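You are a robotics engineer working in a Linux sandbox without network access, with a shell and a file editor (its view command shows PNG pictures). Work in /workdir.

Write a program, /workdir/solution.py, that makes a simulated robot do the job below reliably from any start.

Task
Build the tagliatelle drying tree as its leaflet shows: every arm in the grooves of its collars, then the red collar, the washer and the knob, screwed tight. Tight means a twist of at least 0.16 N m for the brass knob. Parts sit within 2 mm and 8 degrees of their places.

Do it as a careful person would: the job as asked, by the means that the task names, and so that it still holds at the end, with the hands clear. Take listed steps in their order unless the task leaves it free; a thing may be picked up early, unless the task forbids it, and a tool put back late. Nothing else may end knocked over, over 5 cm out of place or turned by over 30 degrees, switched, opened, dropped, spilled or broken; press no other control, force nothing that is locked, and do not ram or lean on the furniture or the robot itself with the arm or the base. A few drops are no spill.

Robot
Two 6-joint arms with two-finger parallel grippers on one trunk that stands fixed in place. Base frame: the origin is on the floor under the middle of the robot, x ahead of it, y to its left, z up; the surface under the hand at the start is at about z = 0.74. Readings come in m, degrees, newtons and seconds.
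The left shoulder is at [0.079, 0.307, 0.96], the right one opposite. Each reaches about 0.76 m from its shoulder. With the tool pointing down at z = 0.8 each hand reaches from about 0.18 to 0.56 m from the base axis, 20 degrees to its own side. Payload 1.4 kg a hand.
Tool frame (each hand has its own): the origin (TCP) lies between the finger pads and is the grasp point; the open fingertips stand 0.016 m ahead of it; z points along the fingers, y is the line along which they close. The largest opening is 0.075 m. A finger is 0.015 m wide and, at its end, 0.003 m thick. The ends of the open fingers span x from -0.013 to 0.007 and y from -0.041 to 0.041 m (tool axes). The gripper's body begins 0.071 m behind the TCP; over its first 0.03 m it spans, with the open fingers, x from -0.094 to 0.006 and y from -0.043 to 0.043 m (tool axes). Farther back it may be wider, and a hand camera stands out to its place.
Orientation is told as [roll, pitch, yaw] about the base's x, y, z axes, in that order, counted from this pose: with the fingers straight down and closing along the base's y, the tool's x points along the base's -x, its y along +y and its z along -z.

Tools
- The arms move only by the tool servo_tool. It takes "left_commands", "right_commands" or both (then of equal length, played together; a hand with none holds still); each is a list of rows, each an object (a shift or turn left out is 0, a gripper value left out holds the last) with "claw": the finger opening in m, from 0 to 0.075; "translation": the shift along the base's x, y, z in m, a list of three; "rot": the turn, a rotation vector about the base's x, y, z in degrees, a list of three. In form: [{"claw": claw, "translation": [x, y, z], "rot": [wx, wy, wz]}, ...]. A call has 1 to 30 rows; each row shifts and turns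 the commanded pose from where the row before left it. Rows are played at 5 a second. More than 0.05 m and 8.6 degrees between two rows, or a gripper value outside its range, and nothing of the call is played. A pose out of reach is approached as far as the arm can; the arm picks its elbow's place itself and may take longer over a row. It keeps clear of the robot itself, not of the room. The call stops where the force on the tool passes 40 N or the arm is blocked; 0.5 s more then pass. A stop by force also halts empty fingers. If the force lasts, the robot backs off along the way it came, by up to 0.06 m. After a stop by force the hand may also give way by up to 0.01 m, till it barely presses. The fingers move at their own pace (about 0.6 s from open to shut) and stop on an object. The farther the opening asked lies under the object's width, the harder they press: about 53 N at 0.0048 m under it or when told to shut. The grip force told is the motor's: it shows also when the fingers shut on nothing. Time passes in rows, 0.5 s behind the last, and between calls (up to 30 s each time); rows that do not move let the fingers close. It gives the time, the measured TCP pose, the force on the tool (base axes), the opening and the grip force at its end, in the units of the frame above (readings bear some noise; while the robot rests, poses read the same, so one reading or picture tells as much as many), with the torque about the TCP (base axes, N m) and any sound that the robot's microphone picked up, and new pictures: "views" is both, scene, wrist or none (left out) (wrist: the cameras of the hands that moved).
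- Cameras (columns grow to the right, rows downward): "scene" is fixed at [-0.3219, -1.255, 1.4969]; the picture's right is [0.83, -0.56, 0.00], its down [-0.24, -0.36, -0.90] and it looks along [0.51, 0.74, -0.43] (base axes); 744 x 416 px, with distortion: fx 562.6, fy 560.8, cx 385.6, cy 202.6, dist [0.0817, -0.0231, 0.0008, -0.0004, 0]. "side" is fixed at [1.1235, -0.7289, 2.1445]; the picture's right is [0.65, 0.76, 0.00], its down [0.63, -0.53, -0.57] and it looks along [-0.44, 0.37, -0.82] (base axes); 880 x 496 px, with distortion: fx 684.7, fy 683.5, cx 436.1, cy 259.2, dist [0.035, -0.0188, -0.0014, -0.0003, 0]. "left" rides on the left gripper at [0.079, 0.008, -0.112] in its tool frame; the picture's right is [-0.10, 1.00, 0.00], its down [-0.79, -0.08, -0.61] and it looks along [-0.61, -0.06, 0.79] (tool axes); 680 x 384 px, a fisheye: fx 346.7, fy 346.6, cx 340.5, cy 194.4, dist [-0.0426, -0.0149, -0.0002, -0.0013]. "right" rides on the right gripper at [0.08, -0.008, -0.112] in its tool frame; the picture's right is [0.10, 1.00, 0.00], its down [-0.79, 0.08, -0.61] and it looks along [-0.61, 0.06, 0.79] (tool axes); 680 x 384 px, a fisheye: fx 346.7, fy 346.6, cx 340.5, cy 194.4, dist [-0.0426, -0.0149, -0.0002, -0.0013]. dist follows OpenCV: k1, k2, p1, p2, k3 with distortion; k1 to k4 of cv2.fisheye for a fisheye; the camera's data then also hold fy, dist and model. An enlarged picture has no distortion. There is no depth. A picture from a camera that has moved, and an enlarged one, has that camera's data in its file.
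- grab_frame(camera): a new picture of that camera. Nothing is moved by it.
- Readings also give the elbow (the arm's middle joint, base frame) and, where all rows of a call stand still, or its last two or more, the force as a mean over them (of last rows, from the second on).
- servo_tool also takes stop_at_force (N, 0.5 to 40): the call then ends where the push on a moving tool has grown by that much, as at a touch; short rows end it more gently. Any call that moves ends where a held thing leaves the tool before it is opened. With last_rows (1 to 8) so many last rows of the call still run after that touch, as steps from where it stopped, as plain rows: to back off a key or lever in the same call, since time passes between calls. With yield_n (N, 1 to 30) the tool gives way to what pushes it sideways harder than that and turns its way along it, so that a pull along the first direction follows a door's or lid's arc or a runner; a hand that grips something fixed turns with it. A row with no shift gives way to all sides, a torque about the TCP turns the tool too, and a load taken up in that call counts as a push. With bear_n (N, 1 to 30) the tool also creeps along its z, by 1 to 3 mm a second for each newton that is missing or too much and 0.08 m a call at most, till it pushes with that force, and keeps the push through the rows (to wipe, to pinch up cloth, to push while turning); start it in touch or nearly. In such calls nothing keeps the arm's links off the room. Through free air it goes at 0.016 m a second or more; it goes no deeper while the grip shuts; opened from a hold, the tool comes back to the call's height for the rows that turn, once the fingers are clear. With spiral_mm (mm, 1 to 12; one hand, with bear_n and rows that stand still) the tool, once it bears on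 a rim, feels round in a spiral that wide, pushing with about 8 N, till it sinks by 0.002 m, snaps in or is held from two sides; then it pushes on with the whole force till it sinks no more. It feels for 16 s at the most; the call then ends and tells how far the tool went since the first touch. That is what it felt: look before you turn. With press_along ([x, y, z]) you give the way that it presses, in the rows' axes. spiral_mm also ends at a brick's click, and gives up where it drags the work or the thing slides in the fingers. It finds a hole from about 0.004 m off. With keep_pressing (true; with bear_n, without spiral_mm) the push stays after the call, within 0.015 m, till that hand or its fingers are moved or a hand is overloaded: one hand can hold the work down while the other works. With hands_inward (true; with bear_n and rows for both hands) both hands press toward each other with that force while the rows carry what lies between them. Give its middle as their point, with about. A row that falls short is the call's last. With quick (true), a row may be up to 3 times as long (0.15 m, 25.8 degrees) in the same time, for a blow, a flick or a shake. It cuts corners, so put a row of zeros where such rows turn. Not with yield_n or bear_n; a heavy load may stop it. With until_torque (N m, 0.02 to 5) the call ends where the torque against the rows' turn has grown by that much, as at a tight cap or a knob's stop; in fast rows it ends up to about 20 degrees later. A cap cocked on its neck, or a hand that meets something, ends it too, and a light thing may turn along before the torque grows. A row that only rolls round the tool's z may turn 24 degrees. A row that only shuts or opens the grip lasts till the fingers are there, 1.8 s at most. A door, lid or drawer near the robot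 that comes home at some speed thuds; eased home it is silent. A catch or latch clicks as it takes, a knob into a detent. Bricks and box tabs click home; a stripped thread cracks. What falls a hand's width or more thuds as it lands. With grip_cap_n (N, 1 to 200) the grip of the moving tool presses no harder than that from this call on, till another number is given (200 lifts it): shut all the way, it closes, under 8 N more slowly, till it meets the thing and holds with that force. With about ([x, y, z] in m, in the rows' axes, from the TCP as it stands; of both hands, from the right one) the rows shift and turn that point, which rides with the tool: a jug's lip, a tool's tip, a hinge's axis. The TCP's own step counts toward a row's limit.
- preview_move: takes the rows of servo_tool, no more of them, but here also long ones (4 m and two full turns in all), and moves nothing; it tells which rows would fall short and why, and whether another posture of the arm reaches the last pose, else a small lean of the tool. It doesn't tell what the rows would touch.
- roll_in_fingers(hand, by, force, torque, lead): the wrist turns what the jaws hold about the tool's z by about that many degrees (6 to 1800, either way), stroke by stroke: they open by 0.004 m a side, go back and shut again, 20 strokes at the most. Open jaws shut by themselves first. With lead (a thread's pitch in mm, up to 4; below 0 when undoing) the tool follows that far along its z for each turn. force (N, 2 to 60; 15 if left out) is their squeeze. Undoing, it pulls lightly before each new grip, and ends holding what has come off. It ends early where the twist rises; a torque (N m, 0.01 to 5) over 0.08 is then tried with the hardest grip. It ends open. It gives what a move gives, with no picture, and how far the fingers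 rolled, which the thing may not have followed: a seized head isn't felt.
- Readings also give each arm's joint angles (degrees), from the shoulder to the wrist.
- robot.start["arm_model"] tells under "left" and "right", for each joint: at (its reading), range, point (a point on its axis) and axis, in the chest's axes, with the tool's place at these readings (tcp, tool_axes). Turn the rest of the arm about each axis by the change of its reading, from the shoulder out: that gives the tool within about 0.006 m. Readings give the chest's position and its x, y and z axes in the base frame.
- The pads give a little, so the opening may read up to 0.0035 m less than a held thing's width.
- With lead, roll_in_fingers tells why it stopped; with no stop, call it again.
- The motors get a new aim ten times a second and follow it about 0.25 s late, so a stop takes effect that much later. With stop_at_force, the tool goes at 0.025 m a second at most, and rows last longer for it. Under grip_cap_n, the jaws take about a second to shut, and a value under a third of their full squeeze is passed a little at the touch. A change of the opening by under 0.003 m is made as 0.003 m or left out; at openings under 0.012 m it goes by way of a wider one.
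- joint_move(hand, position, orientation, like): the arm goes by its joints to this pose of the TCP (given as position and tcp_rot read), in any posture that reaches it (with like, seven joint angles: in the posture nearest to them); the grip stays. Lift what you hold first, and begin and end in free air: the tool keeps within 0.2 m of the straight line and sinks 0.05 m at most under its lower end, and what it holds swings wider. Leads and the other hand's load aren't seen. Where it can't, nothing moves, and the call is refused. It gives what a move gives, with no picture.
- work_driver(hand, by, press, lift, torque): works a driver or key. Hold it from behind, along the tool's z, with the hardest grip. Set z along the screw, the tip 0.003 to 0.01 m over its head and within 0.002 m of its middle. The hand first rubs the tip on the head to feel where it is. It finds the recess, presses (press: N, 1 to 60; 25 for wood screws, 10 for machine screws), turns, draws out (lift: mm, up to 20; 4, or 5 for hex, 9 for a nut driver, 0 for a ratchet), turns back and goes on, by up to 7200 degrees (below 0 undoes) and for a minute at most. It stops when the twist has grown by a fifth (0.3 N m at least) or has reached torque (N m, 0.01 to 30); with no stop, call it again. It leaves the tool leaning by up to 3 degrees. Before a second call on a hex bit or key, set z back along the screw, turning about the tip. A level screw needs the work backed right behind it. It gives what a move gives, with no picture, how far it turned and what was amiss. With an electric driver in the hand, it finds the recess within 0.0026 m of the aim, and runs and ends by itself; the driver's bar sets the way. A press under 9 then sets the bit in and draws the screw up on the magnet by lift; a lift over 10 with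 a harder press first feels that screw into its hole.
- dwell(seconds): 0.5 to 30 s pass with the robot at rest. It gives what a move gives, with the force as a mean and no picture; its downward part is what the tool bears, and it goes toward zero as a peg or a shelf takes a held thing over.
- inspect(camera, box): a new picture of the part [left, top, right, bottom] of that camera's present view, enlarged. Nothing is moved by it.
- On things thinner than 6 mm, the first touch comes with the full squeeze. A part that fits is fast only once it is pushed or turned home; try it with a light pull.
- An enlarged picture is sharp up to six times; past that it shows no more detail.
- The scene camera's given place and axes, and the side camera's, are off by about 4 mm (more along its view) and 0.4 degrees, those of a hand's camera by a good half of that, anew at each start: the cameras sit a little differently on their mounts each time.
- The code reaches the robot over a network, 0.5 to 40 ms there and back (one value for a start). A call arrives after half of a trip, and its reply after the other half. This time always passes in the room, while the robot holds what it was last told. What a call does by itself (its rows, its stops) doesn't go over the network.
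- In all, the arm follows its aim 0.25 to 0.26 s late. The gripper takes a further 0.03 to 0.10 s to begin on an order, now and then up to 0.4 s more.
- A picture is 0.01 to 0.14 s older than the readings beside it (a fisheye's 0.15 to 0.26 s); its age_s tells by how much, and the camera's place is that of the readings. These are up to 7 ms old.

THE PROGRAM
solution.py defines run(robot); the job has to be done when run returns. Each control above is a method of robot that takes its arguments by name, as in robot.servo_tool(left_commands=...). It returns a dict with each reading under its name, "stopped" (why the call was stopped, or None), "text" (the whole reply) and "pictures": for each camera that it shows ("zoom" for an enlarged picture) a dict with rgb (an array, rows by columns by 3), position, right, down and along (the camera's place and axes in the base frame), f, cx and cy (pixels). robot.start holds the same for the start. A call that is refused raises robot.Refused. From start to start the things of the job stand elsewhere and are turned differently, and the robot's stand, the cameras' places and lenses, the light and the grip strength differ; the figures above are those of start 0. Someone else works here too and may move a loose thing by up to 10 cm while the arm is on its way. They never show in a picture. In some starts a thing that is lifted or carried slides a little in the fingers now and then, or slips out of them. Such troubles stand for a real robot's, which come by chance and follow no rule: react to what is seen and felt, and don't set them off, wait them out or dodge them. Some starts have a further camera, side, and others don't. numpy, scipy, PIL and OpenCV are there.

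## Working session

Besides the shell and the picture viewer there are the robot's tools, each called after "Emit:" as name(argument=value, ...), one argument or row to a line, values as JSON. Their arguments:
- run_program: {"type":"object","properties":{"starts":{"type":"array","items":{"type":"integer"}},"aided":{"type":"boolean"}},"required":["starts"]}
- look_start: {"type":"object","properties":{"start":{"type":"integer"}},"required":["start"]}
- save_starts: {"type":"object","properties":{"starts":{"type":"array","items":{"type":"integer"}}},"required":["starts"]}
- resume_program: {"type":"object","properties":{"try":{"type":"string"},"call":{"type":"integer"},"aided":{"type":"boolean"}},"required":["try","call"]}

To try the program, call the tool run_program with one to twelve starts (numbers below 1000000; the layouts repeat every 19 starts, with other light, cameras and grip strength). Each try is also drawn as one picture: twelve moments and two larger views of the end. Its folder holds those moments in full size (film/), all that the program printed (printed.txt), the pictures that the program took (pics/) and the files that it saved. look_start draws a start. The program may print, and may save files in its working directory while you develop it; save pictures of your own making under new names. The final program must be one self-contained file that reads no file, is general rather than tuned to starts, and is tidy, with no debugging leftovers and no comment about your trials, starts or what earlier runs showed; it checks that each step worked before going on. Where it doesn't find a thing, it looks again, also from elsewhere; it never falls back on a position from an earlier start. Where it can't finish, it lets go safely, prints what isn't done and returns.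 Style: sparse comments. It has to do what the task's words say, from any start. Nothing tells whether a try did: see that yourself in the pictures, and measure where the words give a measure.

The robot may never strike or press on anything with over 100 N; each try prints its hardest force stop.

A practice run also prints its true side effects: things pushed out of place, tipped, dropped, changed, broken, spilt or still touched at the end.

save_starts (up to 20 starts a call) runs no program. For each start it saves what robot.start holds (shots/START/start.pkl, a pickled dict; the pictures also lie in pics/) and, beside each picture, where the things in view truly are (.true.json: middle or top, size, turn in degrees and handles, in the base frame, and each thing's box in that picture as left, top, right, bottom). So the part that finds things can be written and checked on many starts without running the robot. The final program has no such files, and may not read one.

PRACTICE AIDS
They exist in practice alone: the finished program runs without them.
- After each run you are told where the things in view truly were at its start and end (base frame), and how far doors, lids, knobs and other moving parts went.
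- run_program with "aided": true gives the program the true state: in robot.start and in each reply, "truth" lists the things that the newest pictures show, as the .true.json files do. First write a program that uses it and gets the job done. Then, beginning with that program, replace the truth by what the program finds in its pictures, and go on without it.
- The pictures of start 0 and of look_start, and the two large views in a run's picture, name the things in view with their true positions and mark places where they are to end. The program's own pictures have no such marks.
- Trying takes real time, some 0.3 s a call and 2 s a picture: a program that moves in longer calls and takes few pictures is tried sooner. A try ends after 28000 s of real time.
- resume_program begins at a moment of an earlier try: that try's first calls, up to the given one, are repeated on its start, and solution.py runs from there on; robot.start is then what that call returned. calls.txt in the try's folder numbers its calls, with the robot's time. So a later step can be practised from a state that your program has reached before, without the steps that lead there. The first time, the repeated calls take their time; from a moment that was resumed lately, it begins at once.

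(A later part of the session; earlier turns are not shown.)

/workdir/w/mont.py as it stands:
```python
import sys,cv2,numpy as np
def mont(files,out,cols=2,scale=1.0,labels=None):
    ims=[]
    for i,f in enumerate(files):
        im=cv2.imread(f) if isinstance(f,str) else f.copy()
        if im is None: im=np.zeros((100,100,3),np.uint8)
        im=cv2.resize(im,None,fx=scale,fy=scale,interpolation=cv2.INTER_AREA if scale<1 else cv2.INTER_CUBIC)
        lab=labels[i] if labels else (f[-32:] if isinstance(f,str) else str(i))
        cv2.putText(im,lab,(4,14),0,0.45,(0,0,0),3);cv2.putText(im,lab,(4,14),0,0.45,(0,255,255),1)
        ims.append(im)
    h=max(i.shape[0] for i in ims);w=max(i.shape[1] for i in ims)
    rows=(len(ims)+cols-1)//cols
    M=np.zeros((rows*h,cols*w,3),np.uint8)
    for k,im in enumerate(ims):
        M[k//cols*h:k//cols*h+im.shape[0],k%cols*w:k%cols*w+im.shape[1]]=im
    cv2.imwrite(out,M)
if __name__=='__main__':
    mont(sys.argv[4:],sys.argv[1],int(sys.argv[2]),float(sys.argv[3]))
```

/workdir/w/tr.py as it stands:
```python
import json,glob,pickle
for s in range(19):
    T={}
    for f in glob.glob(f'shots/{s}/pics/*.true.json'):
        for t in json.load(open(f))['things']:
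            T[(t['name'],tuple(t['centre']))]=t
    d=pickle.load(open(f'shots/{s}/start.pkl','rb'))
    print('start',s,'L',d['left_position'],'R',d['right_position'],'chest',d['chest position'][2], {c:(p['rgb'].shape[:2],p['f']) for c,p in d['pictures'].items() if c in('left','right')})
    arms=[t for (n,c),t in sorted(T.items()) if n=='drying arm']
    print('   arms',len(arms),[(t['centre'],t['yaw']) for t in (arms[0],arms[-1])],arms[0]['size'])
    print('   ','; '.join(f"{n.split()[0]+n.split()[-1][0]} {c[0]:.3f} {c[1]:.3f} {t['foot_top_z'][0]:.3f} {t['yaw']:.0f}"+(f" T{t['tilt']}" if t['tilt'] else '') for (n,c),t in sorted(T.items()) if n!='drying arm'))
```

```bash
cd /workdir; cat runs/016_start5/printed.txt | cut -c1-220 | head -330
```

```text
19 32s calibrated right [582.59  18.68] [1.68 1.48 2.96 1.55 6.1  6.16 6.8  4.06 3.6 ] 
   fingers [0.05 0.16 0.06] [-4.35  1.83  4.29] wrist [5.88 1.26 0.16] tool [-0.42  0.73 -0.11]
19 32s foot to [ 0.5  -0.    0.74] from [0.58 0.02 0.74]
21 34s tree 0.91 [-0.31  0.95 -2.37] [('marble', [0.586, 0.01, 0.876], 0.74, -64.0, 0)]
23 39s foot grip 0.036 [ 1.31 -1.16  2.42  0.05 -0.56 -0.14]
24 41s drag [64.78 19.43  4.64  0.83 -2.86  0.49] [12.2  5.4 -3. ] 0.0313
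25 42s drag [31.14 10.81  4.33  1.17 -2.7   0.5 ] [12.1  4.9 -1.8] 0.0313
26 44s drag [-1.26  0.06  4.35  1.4  -2.28  0.31] [11.5  4.8 -2.5] 0.0313
30 49s tree 0.92 [ 9.03  2.46 -1.15] [('marble', [0.507, -0.014, 0.877], 0.74, -59.0, 0)]
49 84s calibrated left [508.62  -7.38] [0.59 0.93 1.57 2.01 0.2  1.1  0.2  0.2  2.24] 
   fingers [0.12 0.13 0.13] [-0.56  3.59 -1.38] wrist [-3.41  2.52  0.08] tool [-0.02 -0.15 -0.26]
51 88s groove 0.77 -59.33176115804811 [('marble', [0.507, -0.014, 0.877], 0.74, -59.0, 0)]
53 93s groove 0.74 -58.94719314580988 [('marble', [0.507, -0.014, 0.877], 0.74, -59.0, 0)]
53 93s checkpoint ready
56 98s arm 0.89 [-1.23  2.39  0.49  0.17 -0.04  0.48]
56 98s arm 0.92 [-1.59  2.06  1.72  0.01 -0.    0.47]
56 98s arm 0.93 [-1.2   2.07  1.2  -0.1  -0.02  0.42]
56 98s arm 0.86 [ 0.24  1.73  0.25 -0.25 -0.08  0.45]
56 98s arm 0.77 [ 0.38  1.63  0.01 -0.21 -0.04  0.32]
56 98s arm 0.77 [ 0.31  1.94  0.3  -0.14  0.06  0.26]
56 98s grasp [ 0.12 13.75 42.    0.    0.    0.04  8.05]
58 103s close 0.79 [ 1.1  -1.25 -0.41 -0.13 -0.28  0.07]
60 106s gripped 0.0231 [-0.09 -0.11 -0.76 -0.02 -0.08 -0.28]
62 108s load 0.70 [-0.01  0.96 -0.54  0.69  0.1   0.4 ] tilt 1.0 open 0.0231
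62 108s checkpoint picked0
65 116s load 0.67 [ 0.38 -0.15 -0.09  0.08 -0.01 -0.09] tilt 1.3 open 0.0231
65 116s rod 0.79 [-0.11 -0.18 -0.03] step [ 0.    1.12  0.   -0.03 -0.05  0.  ]
67 118s load 0.67 [-0.11  0.    0.01 -0.    0.03 -0.01] tilt 0.5 open 0.0231
67 118s threaded? [ 0.04 -0.31 -2.1 ] [-0.3 -0.4  3.5]
70 123s load 0.68 [ 0.1  -0.04 -0.03 -0.03 -0.02 -0.04] tilt 1.7 open 0.0231
70 123s rod 0.83 [-0.27  0.   -0.02] step [ 0.    1.42  0.   -0.08  0.32  0.  ]
72 127s load 0.67 [ 0.01 -0.05 -0.   -0.03  0.01 -0.04] tilt 1.7 open 0.0231
72 127s rod 0.82 [0.71 0.28 0.17] step [ 0.    1.53  0.   -0.35 -0.07  0.  ]
74 131s load 0.68 [-0.   -0.03 -0.01  0.04  0.01 -0.03] tilt 1.6 open 0.0231
74 131s rod 0.81 [0.96 0.21 0.28] step [ 0.    1.53  0.   -0.51 -0.05  0.  ]
76 136s load 0.68 [ 0.05 -0.02 -0.01  0.01 -0.01 -0.02] tilt 2.1 open 0.0231
76 136s rod 0.86 [1.16 0.79 0.22] step [ 0.    1.56  0.   -0.01 -0.03  0.  ]
78 138s load 0.67 [-0.12 -0.02  0.06 -0.06  0.02 -0.01] tilt 0.3 open 0.0231
78 138s threaded? [ 0.83 -0.66 -6.38] [-3.8  1.6 -0.5]
79 142s glide [ 0.34 -0.3  -0.3   0.21  0.17  0.2 ] [-7.6  2.9 -0.3]
80 142s load 0.57 [-0.69  0.08  0.52 -0.38 -0.18  0.15] tilt 0.4 open 0.0231
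81 144s glide [ 0.14 -0.93  0.9   0.14 -0.35  0.01] [-2.3  1.5  2.3]
85 147s top 0.70 trunk 0.86 above -0.19 yaw -59.1 wanted -59.1 [-0.12 -0.69 -1.69  0.11 -0.01 -0.02] [('drying', [0.506, -0.014, 0.862], 0.858, -60.0, 0)]
86 152s checkpoint done1
88 152s collar 0.81 [-4.69 -1.81 -0.71 -0.06 -0.01  0.57]
88 152s collar 0.79 [-4.08 -1.36 -0.53 -0.    0.07 -0.05]
88 152s collar 0.78 [-4.09 -1.54 -1.2  -0.06  0.1  -0.46]
88 152s collar 0.78 [-4.3  -1.32 -0.6  -0.07  0.03  0.34]
88 152s collar 0.78 [-3.96 -1.29 -1.07 -0.12  0.02  0.27]
88 152s red collar 0.00 [0. 0. 0. 0. 0. 0.]
88 152s washer 0.74 [-4.27 -1.22 -1.08 -0.02  0.   -0.04]
88 152s knob 0.90 [-3.59 -0.59 -1.74  0.   -0.01  0.08]
88 152s grasp [  0.93 -20.    46.     0.     0.     0.06   7.4 ]
90 157s close 0.76 [ 5.45  0.44 -0.95 -0.13 -0.31  0.37]
92 162s gripped 0.0408 [-0.34  0.05 -0.86  0.01  0.19  0.21]
94 163s load 0.72 [ 0.67  0.05 -0.17  0.23 -0.03  0.05] tilt 0.3 open 0.0408
94 163s checkpoint picked1
98 177s load 0.82 [ 0.33  0.02 -0.11 -0.   -0.03  0.12] tilt 1.3 open 0.0405
98 177s rod 0.89 [-1.51 -2.09  1.23] step [0.   1.06 0.   0.4  0.35 0.  ]
100 181s load 0.81 [ 0.    0.    0.    0.02 -0.01 -0.01] tilt 0.7 open 0.0405
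100 181s rod 0.91 [-1.65 -2.45 -0.15] step [ 0.    1.06  0.   -0.38 -0.11  0.  ]
102 185s load 0.81 [ 0.07  0.02  0.   -0.03 -0.05 -0.02] tilt 1.4 open 0.0405
102 185s rod 0.90 [-1.46 -2.66  0.12] step [ 0.    0.99  0.    0.43 -0.16  0.  ]
104 189s load 0.82 [ 0.01 -0.   -0.01  0.06 -0.01 -0.07] tilt 0.9 open 0.0405
104 189s rod 0.91 [-1.06 -3.3  -0.21] step [ 0.    1.07  0.   -0.15 -0.14  0.  ]
106 192s load 0.83 [ 0.01 -0.02 -0.04 -0.04 -0.06  0.04] tilt 0.7 open 0.0405
106 192s threaded? [ 0.45 -0.08 -5.95] [-5.4 -1.3 -0.7]
107 194s glide [-0.68 -0.91 -1.92 -0.21  0.07  0.03] [-0.2 -1.4  3.2]
110 199s pivot [-1.   -0.19 -0.62 -0.08  0.2   0.19] [-5.8 -3.9 -1.3] 0.0408
111 199s load 0.81 [-0.64  0.66 -0.35 -0.17 -1.88  0.95] tilt 1.7 open 0.0408
112 201s glide [-0.68 -0.19  6.99  0.95  0.23  0.18] [-10.2  -5.9   2.4]
113 201s load 0.83 [ 0.35 -0.01 -0.06  0.09  0.11  0.27] tilt 1.0 open 0.0408
113 201s bias 0.79 330 [ 1.01  3.37 -3.92  0.91 -0.81  0.66]
114 203s glide [ 0.43  0.94 14.06  1.38 -0.29  0.14] [-3.5 -4.3  9. ]
118 207s bias 0.80 235 [ 3.98  2.42 -2.47  1.16 -1.49  0.06]
118 207s top 0.81 trunk 0.88 above -0.15 yaw -60.8 wanted -59.1 [-0.38  0.57 -1.64  0.11 -0.03 -2.41] [('drying', [0.506, -0.014, 0.862], 0.858, -59.0, 0), ('grooved', [0.506, -0.013, 0.874], 0.863, -45.0, 0)]
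119 212s checkpoint done2
121 212s arm 0.89 [-6.87 -2.18 -1.12  0.16 -0.01  0.02]
121 212s arm 0.91 [-7.04 -1.7  -3.66 -0.01  0.63  0.11]
121 212s arm 0.89 [-7.47 -0.98 -0.8  -0.12 -0.01  0.15]
121 212s arm 0.83 [-6.18 -1.22 -4.23 -0.24  0.46  0.16]
121 212s arm 0.75 [-6.4  -0.73 -4.28 -0.17  0.51  0.11]
121 212s grasp [ 0.07  8.4  42.    0.    0.    0.04  7.68]
123 217s close 0.78 [ 7.23  1.61  4.26  0.22 -0.54  0.21]
125 221s gripped 0.0231 [ 0.5  -0.38 -0.2  -0.23 -0.29 -0.15]
127 222s load 0.67 [ 0.71  0.35 -0.4   0.52 -0.04 -0.06] tilt 0.7 open 0.0231
127 222s checkpoint picked2
130 230s load 0.67 [ 0.2  -0.03 -0.05  0.46  0.03 -0.02] tilt 1.2 open 0.0231
130 230s rod 0.76 [-0.09  0.79  0.29] step [0.   1.18 0.   0.22 0.5  0.  ]
132 235s load 0.66 [ 0.02 -0.04 -0.02 -0.07  0.02 -0.03] tilt 0.8 open 0.0231
132 235s rod 0.74 [-0.09  0.76 -0.09] step [ 0.    1.15  0.   -0.19  0.18  0.  ]
134 239s load 0.68 [ 0.03 -0.04 -0.04  0.04  0.01 -0.03] tilt 1.1 open 0.0231
134 239s rod 0.76 [-0.22  0.7  -0.11] step [0.   1.15 0.   0.15 0.04 0.  ]
136 241s load 0.67 [-0.03  0.01  0.07 -0.07 -0.03 -0.  ] tilt 1.2 open 0.0231
136 241s threaded? [ 1.1  -0.92 -7.19] [-2.7  1.7  0.1]
137 245s glide [ 0.68 -0.17  1.08 -0.16 -0.43  0.05] [0.4 0.4 2.7]
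138 245s load 0.58 [-0.35  0.01  0.49  0.45 -0.32 -0.1 ] tilt 0.9 open 0.0231
138 245s bias 0.68 152 [ 1.29  0.13 -1.19 -0.02 -0.37 -0.52]
139 246s glide [ 0.48 -0.05  0.21  0.09 -0.23  0.01] [-6.1  3.1 -1.5]
140 248s glide [ 0.01 -0.66  1.25 -0.1  -0.41 -0.02] [ 0.1 -0.3  2.9]
144 251s bias 0.78 210 [ 1.93  0.43 -1.7   0.17 -1.09 -0.62]
144 251s top 0.69 trunk 0.76 above 0.03 yaw -30.1 wanted -30.4 [-0.21 -0.31 -1.47  0.1   0.02  0.24] [('drying', [0.506, -0.014, 0.886], 0.882, -31.0, 0), ('drying', [0.506, -0.014, 0.862], 0.858, -60.0, 0), ('grooved', 
145 257s checkpoint done3
147 257s collar 0.82 [-3.01  0.59 -0.36 -0.06 -0.02  0.6 ]
147 257s collar 0.79 [-2.64  0.7  -0.3   0.01  0.07  0.38]
147 257s collar 0.78 [-3.26  0.4  -0.4  -0.05  0.04  0.11]
147 257s collar 0.79 [-3.28  0.22 -0.58 -0.1   0.03  0.69]
147 257s red collar 0.92 [-3.85 -0.91 -0.35 -0.   -0.01  0.07]
147 257s washer 0.74 [-3.29  0.25 -0.87 -0.    0.01 -0.07]
147 257s knob 0.91 [-2.74  0.66 -1.48  0.   -0.01  0.04]
147 257s grasp [ 0.09 10.   42.    0.    0.    0.06  5.38]
149 262s close 0.78 [ 3.47 -1.24 -1.56  0.02 -0.05  0.03]
152 268s gripped 0.0411 [ 3.09  2.8   1.8   0.14 -0.54  0.4 ]
154 269s load 0.75 [ 0.48  0.03  0.73  0.07 -0.04  0.34] tilt 0.1 open 0.0411
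154 269s checkpoint picked3
157 278s load 0.83 [ 0.14  0.06  0.02  0.03 -0.05  0.12] tilt 1.4 open 0.0411
157 278s rod 0.91 [ 0.63 -1.19 -0.01] step [ 0.    1.33  0.   -0.26  0.73  0.  ]
159 283s load 0.82 [ 0.11 -0.01 -0.07  0.02  0.02 -0.01] tilt 1.5 open 0.0411
159 283s rod 0.91 [ 0.53 -1.45 -1.07] step [ 0.    1.29  0.   -0.02  0.1   0.  ]
161 285s load 0.83 [-0.38  0.    0.04  0.05  0.95 -0.16] tilt 1.4 open 0.0411
161 285s threaded? [-0.16  0.21 -7.96] [-5.2 -3.2 -1.8]
162 287s glide [-1.7  -1.2  -2.63 -0.23  0.22 -0.33] [-1.9 -1.9  0.6]
165 292s pivot [ 0.99 -0.82  0.77 -0.03 -0.16 -0.32] [-7.2 -5.1 -1.4] 0.0411
166 292s load 0.76 [ 1.04 -1.09  0.4  -0.18 -2.22  0.37] tilt 2.0 open 0.0411
167 294s glide [-1.14 -1.11 -0.31 -0.23  0.08  0.02] [-5.2 -6.6 -1.5]
168 294s load 0.76 [ 0.22 -0.03 -0.07  0.02 -0.01  0.05] tilt 0.2 open 0.0411
168 294s bias 0.75 315 [ 1.02 -0.66 -1.56 -0.14 -0.05 -1.37]
169 295s glide [-0.52 -0.12  1.01  0.1   0.08 -0.03] [-6.6 -6.3 -2. ]
170 297s glide [-0.2  -0.58  1.63  0.14  0.08 -0.13] [0.5 0.8 3.4]
174 300s bias 0.72 260 [ 0.98 -0.53 -0.54 -0.29 -0.07 -1.29]
174 300s top 0.85 trunk 0.81 above 0.22 yaw -30.6 wanted -29.7 [-0.31 -0.17 -1.28  0.1   0.01 -0.77] [('drying', [0.506, -0.014, 0.886], 0.882, -31.0, 0), ('drying', [0.506, -0.014, 0.862], 0.858, -60.0, 0), ('grooved', 
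175 306s checkpoint done4
177 306s arm 0.91 [-3.08  1.95  0.18  0.16 -0.    0.41]
177 306s arm 0.92 [-3.42  1.72  0.82  0.01  0.11  0.44]
177 306s arm 0.92 [-3.28  1.8   0.34 -0.11  0.08  0.39]
177 306s arm 0.85 [-1.86  1.52 -0.78 -0.25  0.02  0.44]
177 306s grasp [ 0.02  2.57 42.    0.    0.    0.04  8.  ]
179 310s close 0.80 [ 3.06 -0.    0.94  0.18 -0.14 -0.09]
181 314s gripped 0.0231 [-0.8  -0.9   1.44 -0.14 -0.27 -0.14]
183 316s load 0.69 [-0.08  0.59 -0.15  0.59  0.    0.23] tilt 0.6 open 0.0231
183 316s checkpoint picked4
186 324s load 0.68 [ 0.16  0.08 -0.01  0.32 -0.01  0.05] tilt 1.3 open 0.0231
186 324s rod 0.72 [ 0.77 -0.08  0.66] step [ 0.    1.32  0.   -0.24  0.38  0.  ]
188 328s load 0.68 [ 0.02 -0.04 -0.   -0.03 -0.01 -0.03] tilt 1.8 open 0.0231
188 328s rod 0.76 [ 0.12  0.37 -0.15] step [0.   1.27 0.   0.51 0.1  0.  ]
190 332s load 0.68 [-0.06  0.01  0.02  0.17 -0.   -0.01] tilt 1.0 open 0.0231
190 332s rod 0.73 [-0.04 -0.12 -0.27] step [ 0.    1.32  0.   -0.31  0.08  0.  ]
192 336s load 0.69 [ 0.01 -0.02  0.   -0.05 -0.01 -0.02] tilt 1.2 open 0.0231
192 336s rod 0.71 [-0.04 -0.24 -0.28] step [ 0.    1.34  0.   -0.12  0.08  0.  ]
194 338s load 0.69 [ 0.   -0.02  0.    0.03 -0.01 -0.01] tilt 0.7 open 0.0231
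194 338s threaded? [ 0.46 -0.61 -3.89] [-2.2  0.7  1.4]
195 342s glide [ 0.32 -0.14  0.75 -0.16 -0.14 -0.21] [-5.5  7.  -3.1]
196 342s load 0.58 [-0.14  0.02  0.37  0.18 -0.27 -0.03] tilt 0.4 open 0.0228
196 342s bias 0.73 162 [ 0.99  0.38 -1.58  0.55 -0.81 -1.09]
197 344s glide [ 1.03  0.68 -0.56  0.32 -0.17  0.15] [ 5.1 -4.3 -0.7]
198 345s glide [ 0.76 -0.05  2.2   0.01 -0.38 -0.02] [-1.2  1.1  1.7]
202 348s bias 0.74 210 [ 0.79  0.87 -2.01  0.56 -0.85 -1.32]
202 348s top 0.68 trunk 0.84 above -0.12 yaw -0.2 wanted -0.2 [ 0.1  -0.24 -1.62  0.19  0.12 -0.12] [('drying', [0.506, -0.014, 0.91], 0.906, -2.0, 0), ('drying', [0.506, -0.014, 0.886], 0.882, -31.0, 0), ('drying', [0.5
203 355s checkpoint done5
205 355s collar 0.81 [-3.66 -1.99 -0.69 -0.05 -0.01  0.9 ]
205 355s collar 0.80 [-3.25 -1.63 -0.46  0.    0.09  0.36]
205 355s collar 0.78 [-3.37 -1.44 -0.61 -0.07  0.04  0.3 ]
205 355s red collar 0.00 [0. 0. 0. 0. 0. 0.]
205 355s washer 0.75 [-3.29 -1.48 -1.   -0.01  0.01 -0.04]
205 355s knob 0.90 [-2.77 -0.78 -1.65 -0.   -0.01  0.06]
205 355s grasp [ 0.    0.   42.    0.    0.    0.06 22.74]
207 359s close 0.76 [ 4.52 -1.05 -1.18 -0.1  -0.09 -0.23]
209 364s gripped 0.0411 [-0.94 -0.3  -0.95  0.04  0.01  0.16]
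211 365s load 0.72 [-0.33 -0.05 -0.54 -0.1  -0.01 -0.01] tilt 0.4 open 0.0411
211 365s checkpoint picked5
214 374s load 0.79 [ 0.39  0.   -0.19  0.07  0.07  0.17] tilt 1.6 open 0.0411
214 374s rod 0.92 [-0.44 -0.62  0.57] step [ 0.    1.39  0.    0.02 -0.24  0.  ]
216 376s load 0.79 [-0.07 -0.    0.06  0.03 -0.02 -0.15] tilt 0.4 open 0.0411
216 376s threaded? [ 0.5  -0.53 -5.59] [-5.9 -4.4 -3. ]
217 379s glide [-0.31  0.03  1.17  0.24 -0.07 -0.06] [ 0.7 -0.1  3.3]
218 379s load 0.79 [ 0.06 -0.01  0.07  0.01 -0.47 -0.13] tilt 0.7 open 0.0411
218 379s bias 0.73 305 [ 1.09  0.62 -1.99 -0.03 -0.01 -1.79]
219 380s glide [-0.98 -1.38 -0.05 -0.02  0.15 -0.09] [-6.5 -5.1 -2.6]
220 382s glide [-0.26 -0.99  1.94  0.05  0.03 -0.16] [-0.1  0.3  2.7]
224 385s bias 0.72 245 [ 2.17 -0.21 -1.83  0.45 -0.06 -2.05]
224 385s top 0.79 trunk 0.71 above 0.42 yaw 0.4 wanted 0.2 [ 0.57 -0.49 -1.08  0.03  0.12  0.06] [('drying', [0.506, -0.014, 0.91], 0.906, -2.0, 0), ('drying', [0.506, -0.014, 0.886], 0.882, -31.0, 0), ('drying', [0.506,
225 390s checkpoint done6
227 390s arm 0.90 [ 1.35  2.65  0.73  0.16 -0.08  0.52]
227 390s arm 0.91 [ 0.99  2.38  1.8   0.01 -0.03  0.52]
227 390s arm 0.93 [ 1.31  2.47  1.2  -0.1  -0.05  0.45]
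227 390s grasp [ 0.03 -3.35 42.    0.    0.    0.04  8.03]
229 395s close 0.79 [-1.76 -0.77 -0.79 -0.01 -0.01 -0.15]
231 398s gripped 0.0231 [-1.17  0.38 -0.99  0.3  -0.11  0.05]
233 400s load 0.63 [-1.37  0.11 -0.15  1.09 -0.04 -0.15] tilt 0.9 open 0.0231
233 400s checkpoint picked6
236 408s load 0.67 [ 1.64 -0.03 -0.19 -0.1   0.06  0.  ] tilt 1.3 open 0.0231
236 408s rod 0.67 [ 0.69  0.07 -0.03] step [0.   1.23 0.   0.29 0.03 0.  ]
238 412s load 0.67 [-0.02  0.05  0.05  0.04 -0.    0.03] tilt 0.9 open 0.0231
238 412s rod 0.65 [ 0.86 -0.01 -0.36] step [ 0.    1.38  0.   -0.05 -0.01  0.  ]
240 414s load 0.60 [-0.67  0.14  0.3  -0.41  0.05  0.1 ] tilt 1.5 open 0.0231
240 414s threaded? [  0.29  -0.24 -10.01] [-4.5  2.8 -2.1]
241 418s glide [ 0.36 -0.69  1.98 -0.31  0.15 -0.38] [-6.2 10.3 -3.7]
242 420s glide [ 0.71 -0.22  2.63 -0.22  0.13 -0.2 ] [ 6.4 -7.4  1.9]
246 423s bias 0.76 253 [ 0.93  1.72 -2.02  1.29 -0.32 -1.6 ]
246 423s top 0.67 trunk 0.78 above 1.26 yaw 28.0 wanted 30.8 [ 0.65 -0.23 -0.24  0.79 -0.23  3.05] [('drying', [0.506, -0.014, 0.935], 0.929, 26.0, 1), ('drying', [0.506, -0.014, 0.91], 0.906, -2.0, 0), ('drying', [0.506
247 430s checkpoint done7
249 430s collar 0.82 [-1.28 -0.34 -0.16 -0.05 -0.02  0.84]
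249 430s collar 0.79 [-1.21 -0.32 -0.02  0.02  0.08  0.04]
249 430s red collar 0.00 [0. 0. 0. 0. 0. 0.]
249 430s washer 0.77 [-1.9   0.28 -0.64  0.   -0.   -0.05]
249 430s knob 0.89 [-1.5   0.86 -1.39 -0.   -0.01  0.03]
249 430s grasp [ 0.    0.   42.    0.    0.    0.06 27.23]
251 434s close 0.76 [ 3.15 -1.45 -0.26 -0.14 -0.11 -1.28]
253 439s gripped 0.0411 [ 0.34 -0.11  2.69  0.15 -0.13 -0.05]
255 440s load 0.75 [ 1.04 -0.1  -0.32 -0.09  0.14 -0.31] tilt 1.0 open 0.0411
255 440s checkpoint picked7
258 448s load 0.81 [ 0.15 -0.04 -0.02 -0.12 -0.01 -0.07] tilt 1.6 open 0.0411
258 448s rod 0.87 [-2.28 -0.26  1.31] step [ 0.    1.17  0.    0.63 -0.42  0.  ]
260 452s load 0.80 [ 0.13 -0.03 -0.09  0.    0.01 -0.14] tilt 0.8 open 0.0411
260 452s rod 0.84 [-0.99 -1.27  0.43] step [ 0.    1.24  0.   -0.26 -0.02  0.  ]
262 457s load 0.81 [-0.02  0.01  0.    0.04  0.02 -0.02] tilt 1.1 open 0.0411
262 457s rod 0.84 [-0.64 -1.98  0.09] step [ 0.    1.24  0.    0.05 -0.04  0.  ]
264 459s load 0.79 [-0.03  0.02  0.02 -0.01 -0.02  0.12] tilt 0.9 open 0.0411
264 459s threaded? [ 0.7   0.5  -5.63] [-6.  -2.7 -3.2]
265 461s glide [-0.62 -0.37 -0.25 -0.18  0.18 -0.15] [-0.3 -1.1  3.3]
266 461s load 0.79 [ 0.09 -0.03  0.03  0.02 -0.46 -0.11] tilt 0.2 open 0.0411
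266 461s bias 0.73 235 [-1.24  0.05 -2.07 -0.28 -0.27 -1.14]
267 463s glide [-0.95 -0.68 -0.87  0.19  0.23  0.15] [-7.4 -4.7 -2.7]
268 464s glide [-0.06 -0.45 -0.69 -0.22  0.17 -0.01] [2.5 0.8 6.8]
272 468s bias 0.81 214 [ 1.2   0.46 -1.45  1.52  0.55 -1.24]
272 468s top 0.77 trunk 0.71 above 0.07 yaw 28.0 wanted 28.4 [ 0.88 -0.23 -1.43 -0.14 -0.13 -0.49] [('drying', [0.506, -0.014, 0.933], 0.929, 27.0, 0), ('drying', [0.506, -0.014, 0.909], 0.905, -2.0, 0), ('drying', [0.50
273 472s checkpoint done8
275 472s arm 0.90 [ 0.65  2.63  0.53  0.17 -0.03  0.47]
275 472s arm 0.92 [0.36 2.38 1.38 0.01 0.03 0.49]
275 472s grasp [ 0.08 -9.06 42.    0.    0.    0.04  8.53]
277 477s close 0.79 [-0.95  0.51 -0.85  0.02 -0.06 -0.05]
281 482s gripped 0.0231 [-1.99  0.81 -0.01  0.13  0.01  0.16]
283 484s load 0.64 [ 0.25 -0.25  0.17  0.48  0.12 -0.37] tilt 0.4 open 0.0231
283 484s checkpoint picked8
286 492s load 0.66 [ 0.38 -0.02 -0.12 -0.05 -0.05  0.05] tilt 1.3 open 0.0231
286 492s rod 0.57 [ 0.48  0.29 -0.16] step [ 0.    1.25  0.    0.36 -0.31  0.  ]
288 496s load 0.67 [ 0.    0.04 -0.01 -0.08  0.01  0.02] tilt 0.6 open 0.0231
288 496s rod 0.56 [ 0.58  0.68 -0.14] step [ 0.    1.11  0.   -0.19  0.14  0.  ]
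290 501s load 0.67 [-0.02  0.02  0.    0.06  0.01  0.02] tilt 0.9 open 0.0231
290 501s rod 0.57 [ 1.37  1.   -0.4 ] step [ 0.    1.21  0.   -0.    0.06  0.  ]
292 503s load 0.69 [-1.96  0.14  0.28  0.77 -0.01  0.03] tilt 0.9 open 0.0231
292 503s threaded? [-0.46  1.57 -6.63] [-2.3  0.8  1.3]
293 506s glide [ 2.35  0.45  1.35  0.55 -0.34 -0.09] [-6.6  0.3 -1.4]
294 507s glide [-0.21 -0.43 -0.48  0.22  0.29 -0.14] [12.1 -2.1  3.9]
298 511s bias 0.77 296 [-0.41 -3.35 -2.22 -0.23 -0.18 -0.64]
298 511s top 0.75 trunk 0.55 above 2.58 yaw -87.3 wanted 58.4 [-0.43 -0.59  1.08  0.19  0.51  0.08] [('drying', [0.506, -0.014, 0.96], 0.956, -88.0, 0), ('drying', [0.506, -0.014, 0.933], 0.929, 27.0, 0), ('drying', [0.5
303 523s regrip [-0.16  0.98 -0.24] 0.0231 [ 0.    0.29 -2.53  0.15  0.05 -0.14]
304 526s glide [-0.58  0.72 -0.32 -0.11  0.17  0.39] [8.4 2.  1.8]
305 526s load 0.63 [-0.54 -0.24  1.06  0.05 -0.07 -0.21] tilt 0.2 open 0.0231
305 526s bias 0.74 207 [-0.38  0.86 -0.34  0.87  0.53 -0.92]
306 527s glide [-0.36 -0.23 -0.91  0.02  0.35  0.01] [6.8 1.5 1.1]
307 528s glide [-0.35 -1.2  -0.68 -0.1   0.13 -0.14] [ 1.1 -0.1  2.7]
311 532s bias 0.80 192 [ 0.21  1.08 -1.47  1.17  0.24 -1.52]
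311 532s top 0.74 trunk 0.64 above -0.05 yaw 58.7 wanted 58.4 [ 0.3  -0.52 -1.55  0.17  0.12 -0.14] [('drying', [0.507, -0.014, 0.957], 0.953, -123.0, 0), ('drying', [0.506, -0.014, 0.933], 0.929, 27.0, 0), ('drying', [0
312 539s checkpoint done9
314 539s collar 0.80 [ 1.65 -0.86  0.44  0.01  0.06  0.18]
314 539s red collar 0.92 [-0.06 -2.47 -0.17 -0.   -0.01  0.08]
314 539s washer 0.75 [ 0.13 -1.09 -0.51  0.   -0.01 -0.02]
314 539s knob 0.89 [ 0.7  -0.61 -1.23  0.   -0.01  0.04]
314 539s grasp [ 0.    0.   42.    0.    0.    0.06 34.07]
316 543s close 0.73 [ 0.79 -1.75  0.32 -0.26 -0.29 -0.64]
318 547s gripped 0.0411 [ 0.56 -0.06  0.48  0.13 -0.2   0.01]
320 548s load 0.75 [ 0.64 -0.12 -0.58  0.03 -0.11 -0.12] tilt 1.1 open 0.0411
320 548s checkpoint picked9
323 556s load 0.83 [ 0.26  0.02 -0.04  0.    0.   -0.  ] tilt 1.8 open 0.0411
323 556s rod 0.78 [-1.24 -1.99  1.12] step [0.   1.32 0.   0.72 0.62 0.  ]
325 560s load 0.82 [-0.08  0.01  0.02  0.01  0.01  0.04] tilt 0.6 open 0.0411
325 560s rod 0.75 [-0.54 -1.56 -0.4 ] step [ 0.    1.52  0.   -0.8   0.19  0.  ]
327 565s load 0.83 [ 0.12  0.   -0.02  0.01 -0.02 -0.02] tilt 1.3 open 0.0411
327 565s rod 0.75 [-0.92 -1.13 -0.11] step [ 0.    1.41  0.   -0.02  0.15  0.  ]
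329 567s load 0.82 [-0.13  0.01  0.03  0.01  0.04  0.05] tilt 1.0 open 0.0411
329 567s threaded? [-1.38 -0.38 -4.83] [-5.1 -3.7 -2. ]
330 569s glide [-1.47 -0.16  1.69 -0.29  0.2   0.13] [7.9 4.7 2.3]
331 569s load 0.78 [ 0.17 -0.07 -0.   -0.09 -0.52 -0.05] tilt 0.3 open 0.0411
331 569s bias 0.80 227 [ 0.87 -0.86 -0.87  0.31  0.01 -1.15]
332 570s glide [-0.43 -0.97 -1.1  -0.16  0.1   0.16] [-8.8 -5.4 -3.4]
333 572s glide [ 0.17 -1.35  2.8  -0.1   0.12 -0.12] [3.7 2.7 3.7]
337 575s bias 0.79 220 [ 0.98 -0.35 -1.61  0.29 -0.09 -1.07]
337 575s top 0.80 trunk 0.65 above 0.18 yaw 58.4 wanted 59.1 [-0.38 -0.04 -1.32  0.   -0.22 -0.5 ] [('drying', [0.507, -0.014, 0.957], 0.953, -123.0, 0), ('drying', [0.506, -0.014, 0.933], 0.929, 27.0, 0), ('drying', [0.
338 580s checkpoint done10
340 580s arm 0.90 [ 1.53  0.03  0.62  0.16 -0.06  0.07]
340 580s grasp [  0.13 -14.75  42.     0.     0.     0.04  44.94]
342 584s close 0.78 [-2.26  2.71  0.69  0.08 -0.02  0.41]
344 588s gripped 0.0231 [-0.47 -0.66  1.23  0.06 -0.02  0.28]
346 589s load 0.63 [-1.22 -0.09 -0.03  0.54 -0.06 -0.11] tilt 0.9 open 0.0231
346 589s checkpoint picked10
349 598s load 0.67 [ 1.7  -0.08 -0.32 -0.48  0.06 -0.01] tilt 0.8 open 0.0231
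349 598s rod 0.58 [ 0.74 -0.65 -0.49] step [ 0.    1.14  0.    0.38 -0.1   0.  ]
351 602s load 0.67 [ 0.09 -0.01 -0.   -0.11 -0.02  0.02] tilt 0.5 open 0.0231
351 602s rod 0.55 [ 1.01 -0.4  -0.79] step [ 0.    1.15  0.   -0.03 -0.1   0.  ]
353 604s load 0.67 [-0.19  0.08  0.1   0.04  0.03  0.01] tilt 1.9 open 0.0231
353 604s threaded? [ 2.06 -0.42 -9.08] [-4.2  1.2 -0.9]
354 607s glide [ 2.31 -1.19  4.02  0.25 -0.52  0.23] [-4.3 -0.1  1.2]
355 608s glide [ 1.76 -0.16 -1.53  0.35  0.05  0.06] [11.4 -4.4  4. ]
359 612s bias 0.78 232 [ 3.25 -2.49 -2.35 -0.8  -0.7  -1.55]
359 612s top 0.76 trunk 0.55 above 2.10 yaw -83.4 wanted 88.8 [ 0.47  0.33  0.6   0.22 -0.23 -0.12] [('drying', [0.507, -0.013, 0.983], 0.979, -85.0, 0), ('drying', [0.507, -0.014, 0.957], 0.953, -123.0, 0), ('drying', [
Traceback (most recent call last):
  File "solution.py", line 1400, in run
    for _ in range(14): step(job)
                        ~~~~^^^^^
  File "solution.py", line 1391, in step
    hand=job.reseat(kind,upright(job.tree.seat+UP*3*MM*(above>1.5*MM),yaw))
  File "solution.py", line 1266, in reseat
    self.grip_on_rod(hand, kind, T, heading, lean)
    ~~~~~~~~~~~~~~~~^^^^^^^^^^^^^^^^^^^^^^^^^^^^^^
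  File "solution.py", line 1241, in grip_on_rod
    hand.travel(backed_off(tool, 25 * MM, 20 * MM), self.obstacles(), kind.width + 0.02)
    ~~~~~~~~~~~^^^^^^^^^^^^^^^^^^^^^^^^^^^^^^^^^^^^^^^^^^^^^^^^^^^^^^^^^^^^^^^^^^^^^^^^^
  File "solution.py", line 648, in travel
    path = self.route(target, obstacles, max(self.opening, claw or 0)) or [self.joints]
           ~~~~~~~~~~^^^^^^^^^^^^^^^^^^^^^^^^^^^^^^^^^^^^^^^^^^^^^^^^^
  File "solution.py", line 620, in route
    ends = [self.joints, self.path([target])[0]]
                         ~~~~~~~~~^^^^^^^^^^
  File "solution.py", line 578, in path
    raise Trouble(f"the {self.side} hand cannot reach {T[:3, 3].round(3)}")
<run_path>.Trouble: the right hand cannot reach [ 0.51 -0.09  1.01]
```

View /workdir/start0/pics/000_side.png

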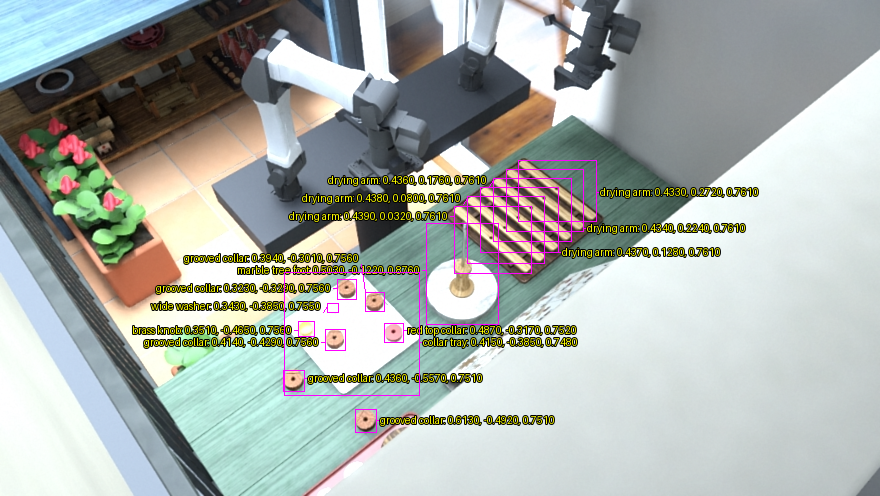

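```bash
cd /workdir; ls runs/016_start5/dbg | grep survey | head -3; python3 w/mont.py w/m1.png 2 0.9 $(ls runs/016_start5/dbg/*survey.jpg | head -2); python3 w/tr.py | cut -c1-260 | head -60
```

```text
0055_survey.jpg
0087_survey.jpg
0120_survey.jpg
start 0 L [0.2933, 0.4115, 0.9697] R [0.279, -0.1838, 1.0167] chest 0.9601 {'right': ((384, 680), 346.7), 'left': ((384, 680), 346.7)}
   arms 6 [([0.433, 0.272, 0.761], 1.0), ([0.439, 0.032, 0.761], 1.0)] [0.26, 0.024, 0.008]
    brassk 0.351 -0.465 0.745 100; collart 0.415 -0.385 0.740 -90; groovedc 0.323 -0.329 0.745 -106; groovedc 0.394 -0.301 0.745 -133; groovedc 0.414 -0.429 0.745 -145; groovedc 0.436 -0.557 0.740 37; groovedc 0.613 -0.492 0.740 -81; marblef 0.503 -0.122 0.740
start 1 L [0.2838, 0.436, 0.9708] R [0.2406, -0.488, 0.9704] chest 0.9599 {'right': ((384, 680), 346.7), 'left': ((384, 680), 346.7)}
   arms 6 [([0.537, 0.307, 0.761], 1.0), ([0.541, 0.116, 0.761], 1.0)] [0.26, 0.024, 0.008]
    brassk 0.487 -0.501 0.740 -52; collart 0.510 -0.329 0.740 -90; groovedc 0.440 -0.255 0.745 93; groovedc 0.494 -0.393 0.745 7; groovedc 0.510 -0.329 0.745 -15; groovedc 0.596 -0.333 0.745 49; groovedc 0.670 -0.453 0.740 15; marblef 0.473 -0.089 0.740 173; r
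start 2 L [0.2677, 0.4588, 0.9693] R [0.2603, -0.469, 0.9699] chest 0.9599 {'right': ((384, 680), 346.7), 'left': ((384, 680), 346.7)}
   arms 6 [([0.575, 0.122, 0.761], -1.0), ([0.579, 0.362, 0.761], -1.0)] [0.26, 0.024, 0.008]
    brassk 0.433 -0.362 0.738 173 T14; collart 0.565 -0.285 0.740 -90; groovedc 0.511 -0.202 0.745 70; groovedc 0.540 -0.477 0.740 14; groovedc 0.565 -0.353 0.745 -60; groovedc 0.565 -0.285 0.745 -15; groovedc 0.746 -0.387 0.740 -8; marblef 0.596 -0.029 0.740 
start 3 L [0.2919, 0.4144, 0.9991] R [0.2242, -0.5063, 0.9717] chest 0.9598 {'right': ((384, 680), 346.7), 'left': ((384, 680), 346.7)}
   arms 6 [([0.475, 0.019, 0.761], 0.0), ([0.477, 0.259, 0.761], 0.0)] [0.26, 0.024, 0.008]
    brassk 0.372 -0.426 0.745 -95; collart 0.450 -0.371 0.740 -95; groovedc 0.394 -0.311 0.745 -94; groovedc 0.443 -0.439 0.745 -65; groovedc 0.450 -0.371 0.745 -20; groovedc 0.542 -0.540 0.740 100; groovedc 0.613 -0.419 0.740 158; marblef 0.567 -0.120 0.740 9
start 4 L [0.2568, 0.468, 0.9705] R [0.2674, -0.4588, 1.0076] chest 0.96 {'right': ((384, 680), 346.7), 'left': ((384, 680), 346.7)}
   arms 6 [([0.552, 0.421, 0.761], 1.0), ([0.558, 0.182, 0.761], 1.0)] [0.26, 0.024, 0.008]
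    brassk 0.407 -0.326 0.745 93; collart 0.501 -0.265 0.740 -85; groovedc 0.501 -0.265 0.745 -10; groovedc 0.507 -0.333 0.745 -55; groovedc 0.572 -0.209 0.745 179; groovedc 0.690 -0.358 0.740 -165; groovedc 0.692 -0.230 0.740 116; marblef 0.512 -0.004 0.740 -
start 5 L [0.2547, 0.4782, 0.9699] R [0.2696, -0.4508, 0.969] chest 0.9598 {'right': ((384, 680), 346.7), 'left': ((384, 680), 346.7)}
   arms 6 [([0.533, 0.423, 0.761], 1.0), ([0.537, 0.183, 0.761], 1.0)] [0.26, 0.024, 0.008]
    brassk 0.423 -0.279 0.745 170; collart 0.515 -0.235 0.740 -90; groovedc 0.432 -0.185 0.745 -176; groovedc 0.515 -0.235 0.745 -15; groovedc 0.515 -0.167 0.745 -110; groovedc 0.682 -0.315 0.740 -136; groovedc 0.687 -0.223 0.740 -176; marblef 0.586 0.010 0.74
start 6 L [0.2405, 0.4865, 0.9698] R [0.2777, -0.4359, 1.0038] chest 0.96 {'right': ((384, 680), 346.7), 'left': ((384, 680), 346.7)}
   arms 6 [([0.546, 0.461, 0.761], 3.0), ([0.559, 0.222, 0.761], 3.0)] [0.26, 0.024, 0.008]
    brassk 0.439 -0.265 0.745 -89; dryingt 0.552 0.342 0.740 -87; groovedc 0.452 -0.132 0.745 113; groovedc 0.510 -0.202 0.745 -14; groovedc 0.511 -0.270 0.745 -59; groovedc 0.683 -0.176 0.740 85; groovedc 0.710 -0.264 0.740 12; marblef 0.607 0.057 0.740 -101;
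start 7 L [0.2803, 0.4357, 0.9714] R [0.292, -0.1592, 1.0269] chest 0.96 {'right': ((384, 680), 346.7), 'left': ((384, 680), 346.7)}
   arms 6 [([0.44, 0.08, 0.761], 0.0), ([0.44, 0.32, 0.761], 0.0)] [0.26, 0.024, 0.008]
    brassk 0.309 -0.244 0.745 126; collart 0.402 -0.314 0.740 -85; groovedc 0.329 -0.386 0.745 132; groovedc 0.396 -0.246 0.745 -105; groovedc 0.408 -0.382 0.745 -55; groovedc 0.419 -0.489 0.740 134; groovedc 0.584 -0.439 0.740 -112; marblef 0.505 -0.078 0.740
start 8 L [0.2645, 0.4539, 0.9722] R [0.2564, -0.4658, 0.9718] chest 0.96 {'right': ((384, 680), 346.7), 'left': ((384, 680), 346.7)}
   arms 6 [([0.484, 0.327, 0.761], 1.0), ([0.487, 0.135, 0.761], 1.0)] [0.26, 0.024, 0.008]
    brassk 0.393 -0.347 0.745 -90; collart 0.465 -0.285 0.740 -90; groovedc 0.412 -0.207 0.745 -97; groovedc 0.465 -0.353 0.745 -60; groovedc 0.465 -0.285 0.745 -15; groovedc 0.628 -0.444 0.740 -74; groovedc 0.656 -0.273 0.740 -84; marblef 0.469 -0.033 0.740 -
start 9 L [0.2809, 0.4366, 0.9697] R [0.2423, -0.4878, 1.0074] chest 0.9601 {'right': ((384, 680), 346.7), 'left': ((384, 680), 346.7)}
   arms 6 [([0.54, 0.08, 0.761], 0.0), ([0.54, 0.32, 0.761], 0.0)] [0.26, 0.024, 0.008]
    brassk 0.413 -0.273 0.745 25; collart 0.514 -0.331 0.740 -90; groovedc 0.514 -0.331 0.745 -15; groovedc 0.514 -0.263 0.745 -110; groovedc 0.515 -0.399 0.745 -60; groovedc 0.690 -0.343 0.740 91; groovedc 0.696 -0.479 0.740 -143; marblef 0.494 -0.072 0.740 1
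start 10 L [0.267, 0.4603, 0.9702] R [0.2588, -0.4659, 0.9705] chest 0.96 {'right': ((384, 680), 346.7), 'left': ((384, 680), 346.7)}
   arms 6 [([0.464, 0.133, 0.761], -1.0), ([0.469, 0.373, 0.761], -1.0)] [0.26, 0.024, 0.008]
    brassk 0.388 -0.234 0.745 97; collart 0.457 -0.295 0.740 -92; groovedc 0.454 -0.363 0.745 -62; groovedc 0.457 -0.295 0.745 -17; groovedc 0.459 -0.228 0.745 -112; groovedc 0.526 -0.366 0.745 -42; groovedc 0.618 -0.327 0.740 -9; marblef 0.480 -0.012 0.740 -9
start 11 L [0.2699, 0.4585, 1.0117] R [0.2549, -0.4683, 0.9698] chest 0.9599 {'right': ((384, 680), 346.7), 'left': ((384, 680), 346.7)}
   arms 6 [([0.551, 0.276, 0.761], 0.0), ([0.552, 0.228, 0.761], 0.0)] [0.26, 0.024, 0.008]
    brassk 0.418 -0.372 0.745 151; collart 0.501 -0.280 0.740 -90; groovedc 0.408 -0.201 0.745 136; groovedc 0.501 -0.348 0.745 -60; groovedc 0.501 -0.280 0.745 -15; groovedc 0.544 -0.435 0.740 -166; groovedc 0.677 -0.397 0.740 38; marblef 0.601 -0.052 0.740 -
start 12 L [0.2807, 0.4344, 0.9709] R [0.2401, -0.487, 1.0152] chest 0.9601 {'right': ((384, 680), 346.7), 'left': ((384, 680), 346.7)}
   arms 6 [([0.54, 0.08, 0.761], 0.0), ([0.54, 0.32, 0.761], 0.0)] [0.26, 0.024, 0.008]
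    brassk 0.413 -0.400 0.745 -90; collart 0.515 -0.335 0.740 -90; groovedc 0.429 -0.276 0.745 -8; groovedc 0.510 -0.415 0.745 138; groovedc 0.515 -0.267 0.745 -110; groovedc 0.631 -0.471 0.740 55; groovedc 0.699 -0.413 0.740 -98; marblef 0.489 -0.090 0.740 -1
start 13 L [0.2661, 0.4592, 0.9682] R [0.2584, -0.4655, 1.0133] chest 0.9601 {'right': ((384, 680), 346.7), 'left': ((384, 680), 346.7)}
   arms 6 [([0.537, 0.369, 0.761], 2.0), ([0.544, 0.129, 0.761], 2.0)] [0.26, 0.024, 0.008]
    brassk 0.383 -0.272 0.737 -23 T15; dryingt 0.540 0.249 0.740 -88; groovedc 0.423 -0.202 0.745 -35; groovedc 0.500 -0.223 0.745 -58; groovedc 0.504 -0.327 0.745 -113; groovedc 0.692 -0.384 0.740 103; groovedc 0.704 -0.286 0.740 -16; marblef 0.550 -0.030 0.7
start 14 L [0.246, 0.4794, 0.9699] R [0.2748, -0.4439, 0.9706] chest 0.96 {'right': ((384, 680), 346.7), 'left': ((384, 680), 346.7)}
   arms 6 [([0.49, 0.18, 0.761], 0.0), ([0.49, 0.42, 0.761], 0.0)] [0.26, 0.024, 0.008]
    brassk 0.333 -0.231 0.738 97 T14; collart 0.465 -0.235 0.740 -90; groovedc 0.412 -0.310 0.745 77; groovedc 0.449 -0.152 0.745 149; groovedc 0.465 -0.235 0.745 -15; groovedc 0.531 -0.386 0.740 -46; groovedc 0.620 -0.273 0.740 114; marblef 0.515 0.040 0.740 
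start 15 L [0.3231, 0.225, 0.9735] R [0.2821, -0.4265, 0.97] chest 0.9601 {'right': ((384, 680), 346.7), 'left': ((384, 680), 346.7)}
   arms 6 [([0.464, 0.229, 0.761], 0.0), ([0.464, 0.469, 0.761], 0.0)] [0.26, 0.024, 0.008]
    brassk 0.342 -0.252 0.745 76; dryingt 0.464 0.349 0.740 -90; groovedc 0.444 -0.276 0.745 -62; groovedc 0.447 -0.208 0.745 -17; groovedc 0.449 -0.140 0.745 -112; groovedc 0.531 -0.211 0.745 166; groovedc 0.659 -0.209 0.740 108; marblef 0.556 0.082 0.740 -17
start 16 L [0.2641, 0.4566, 0.9711] R [0.2594, -0.4666, 1.0052] chest 0.9601 {'right': ((384, 680), 346.7), 'left': ((384, 680), 346.7)}
   arms 6 [([0.54, 0.13, 0.761], 0.0), ([0.54, 0.37, 0.761], 0.0)] [0.26, 0.024, 0.008]
    brassk 0.427 -0.334 0.745 -163; collart 0.515 -0.285 0.740 -90; groovedc 0.451 -0.200 0.745 157; groovedc 0.506 -0.337 0.745 -139; groovedc 0.523 -0.249 0.745 -85; groovedc 0.579 -0.432 0.740 157; groovedc 0.597 -0.336 0.745 -165; marblef 0.509 -0.025 0.74
start 17 L [0.2909, 0.1634, 1.0129] R [0.3061, -0.1275, 0.9736] chest 0.96 {'right': ((384, 680), 346.7), 'left': ((384, 680), 346.7)}
   arms 6 [([0.426, 0.182, 0.761], -6.0), ([0.449, 0.421, 0.761], -6.0)] [0.26, 0.024, 0.008]
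    brassk 0.343 -0.297 0.745 -90; collart 0.415 -0.235 0.740 -90; groovedc 0.415 -0.303 0.745 -60; groovedc 0.415 -0.235 0.745 -15; groovedc 0.415 -0.167 0.745 -110; groovedc 0.467 -0.407 0.740 115; groovedc 0.502 -0.319 0.745 9; marblef 0.480 0.004 0.740 76;
start 18 L [0.2665, 0.4545, 0.9714] R [0.2562, -0.4692, 0.9968] chest 0.9599 {'right': ((384, 680), 346.7), 'left': ((384, 680), 346.7)}
   arms 6 [([0.527, 0.134, 0.761], -1.0), ([0.531, 0.374, 0.761], -1.0)] [0.26, 0.024, 0.008]
    brassk 0.409 -0.367 0.745 158; dryingt 0.529 0.254 0.740 -91; groovedc 0.502 -0.367 0.745 -132; groovedc 0.515 -0.285 0.745 -15; groovedc 0.515 -0.217 0.745 -110; groovedc 0.584 -0.438 0.740 -105; groovedc 0.703 -0.325 0.740 -179; marblef 0.547 -0.046 0.74
```

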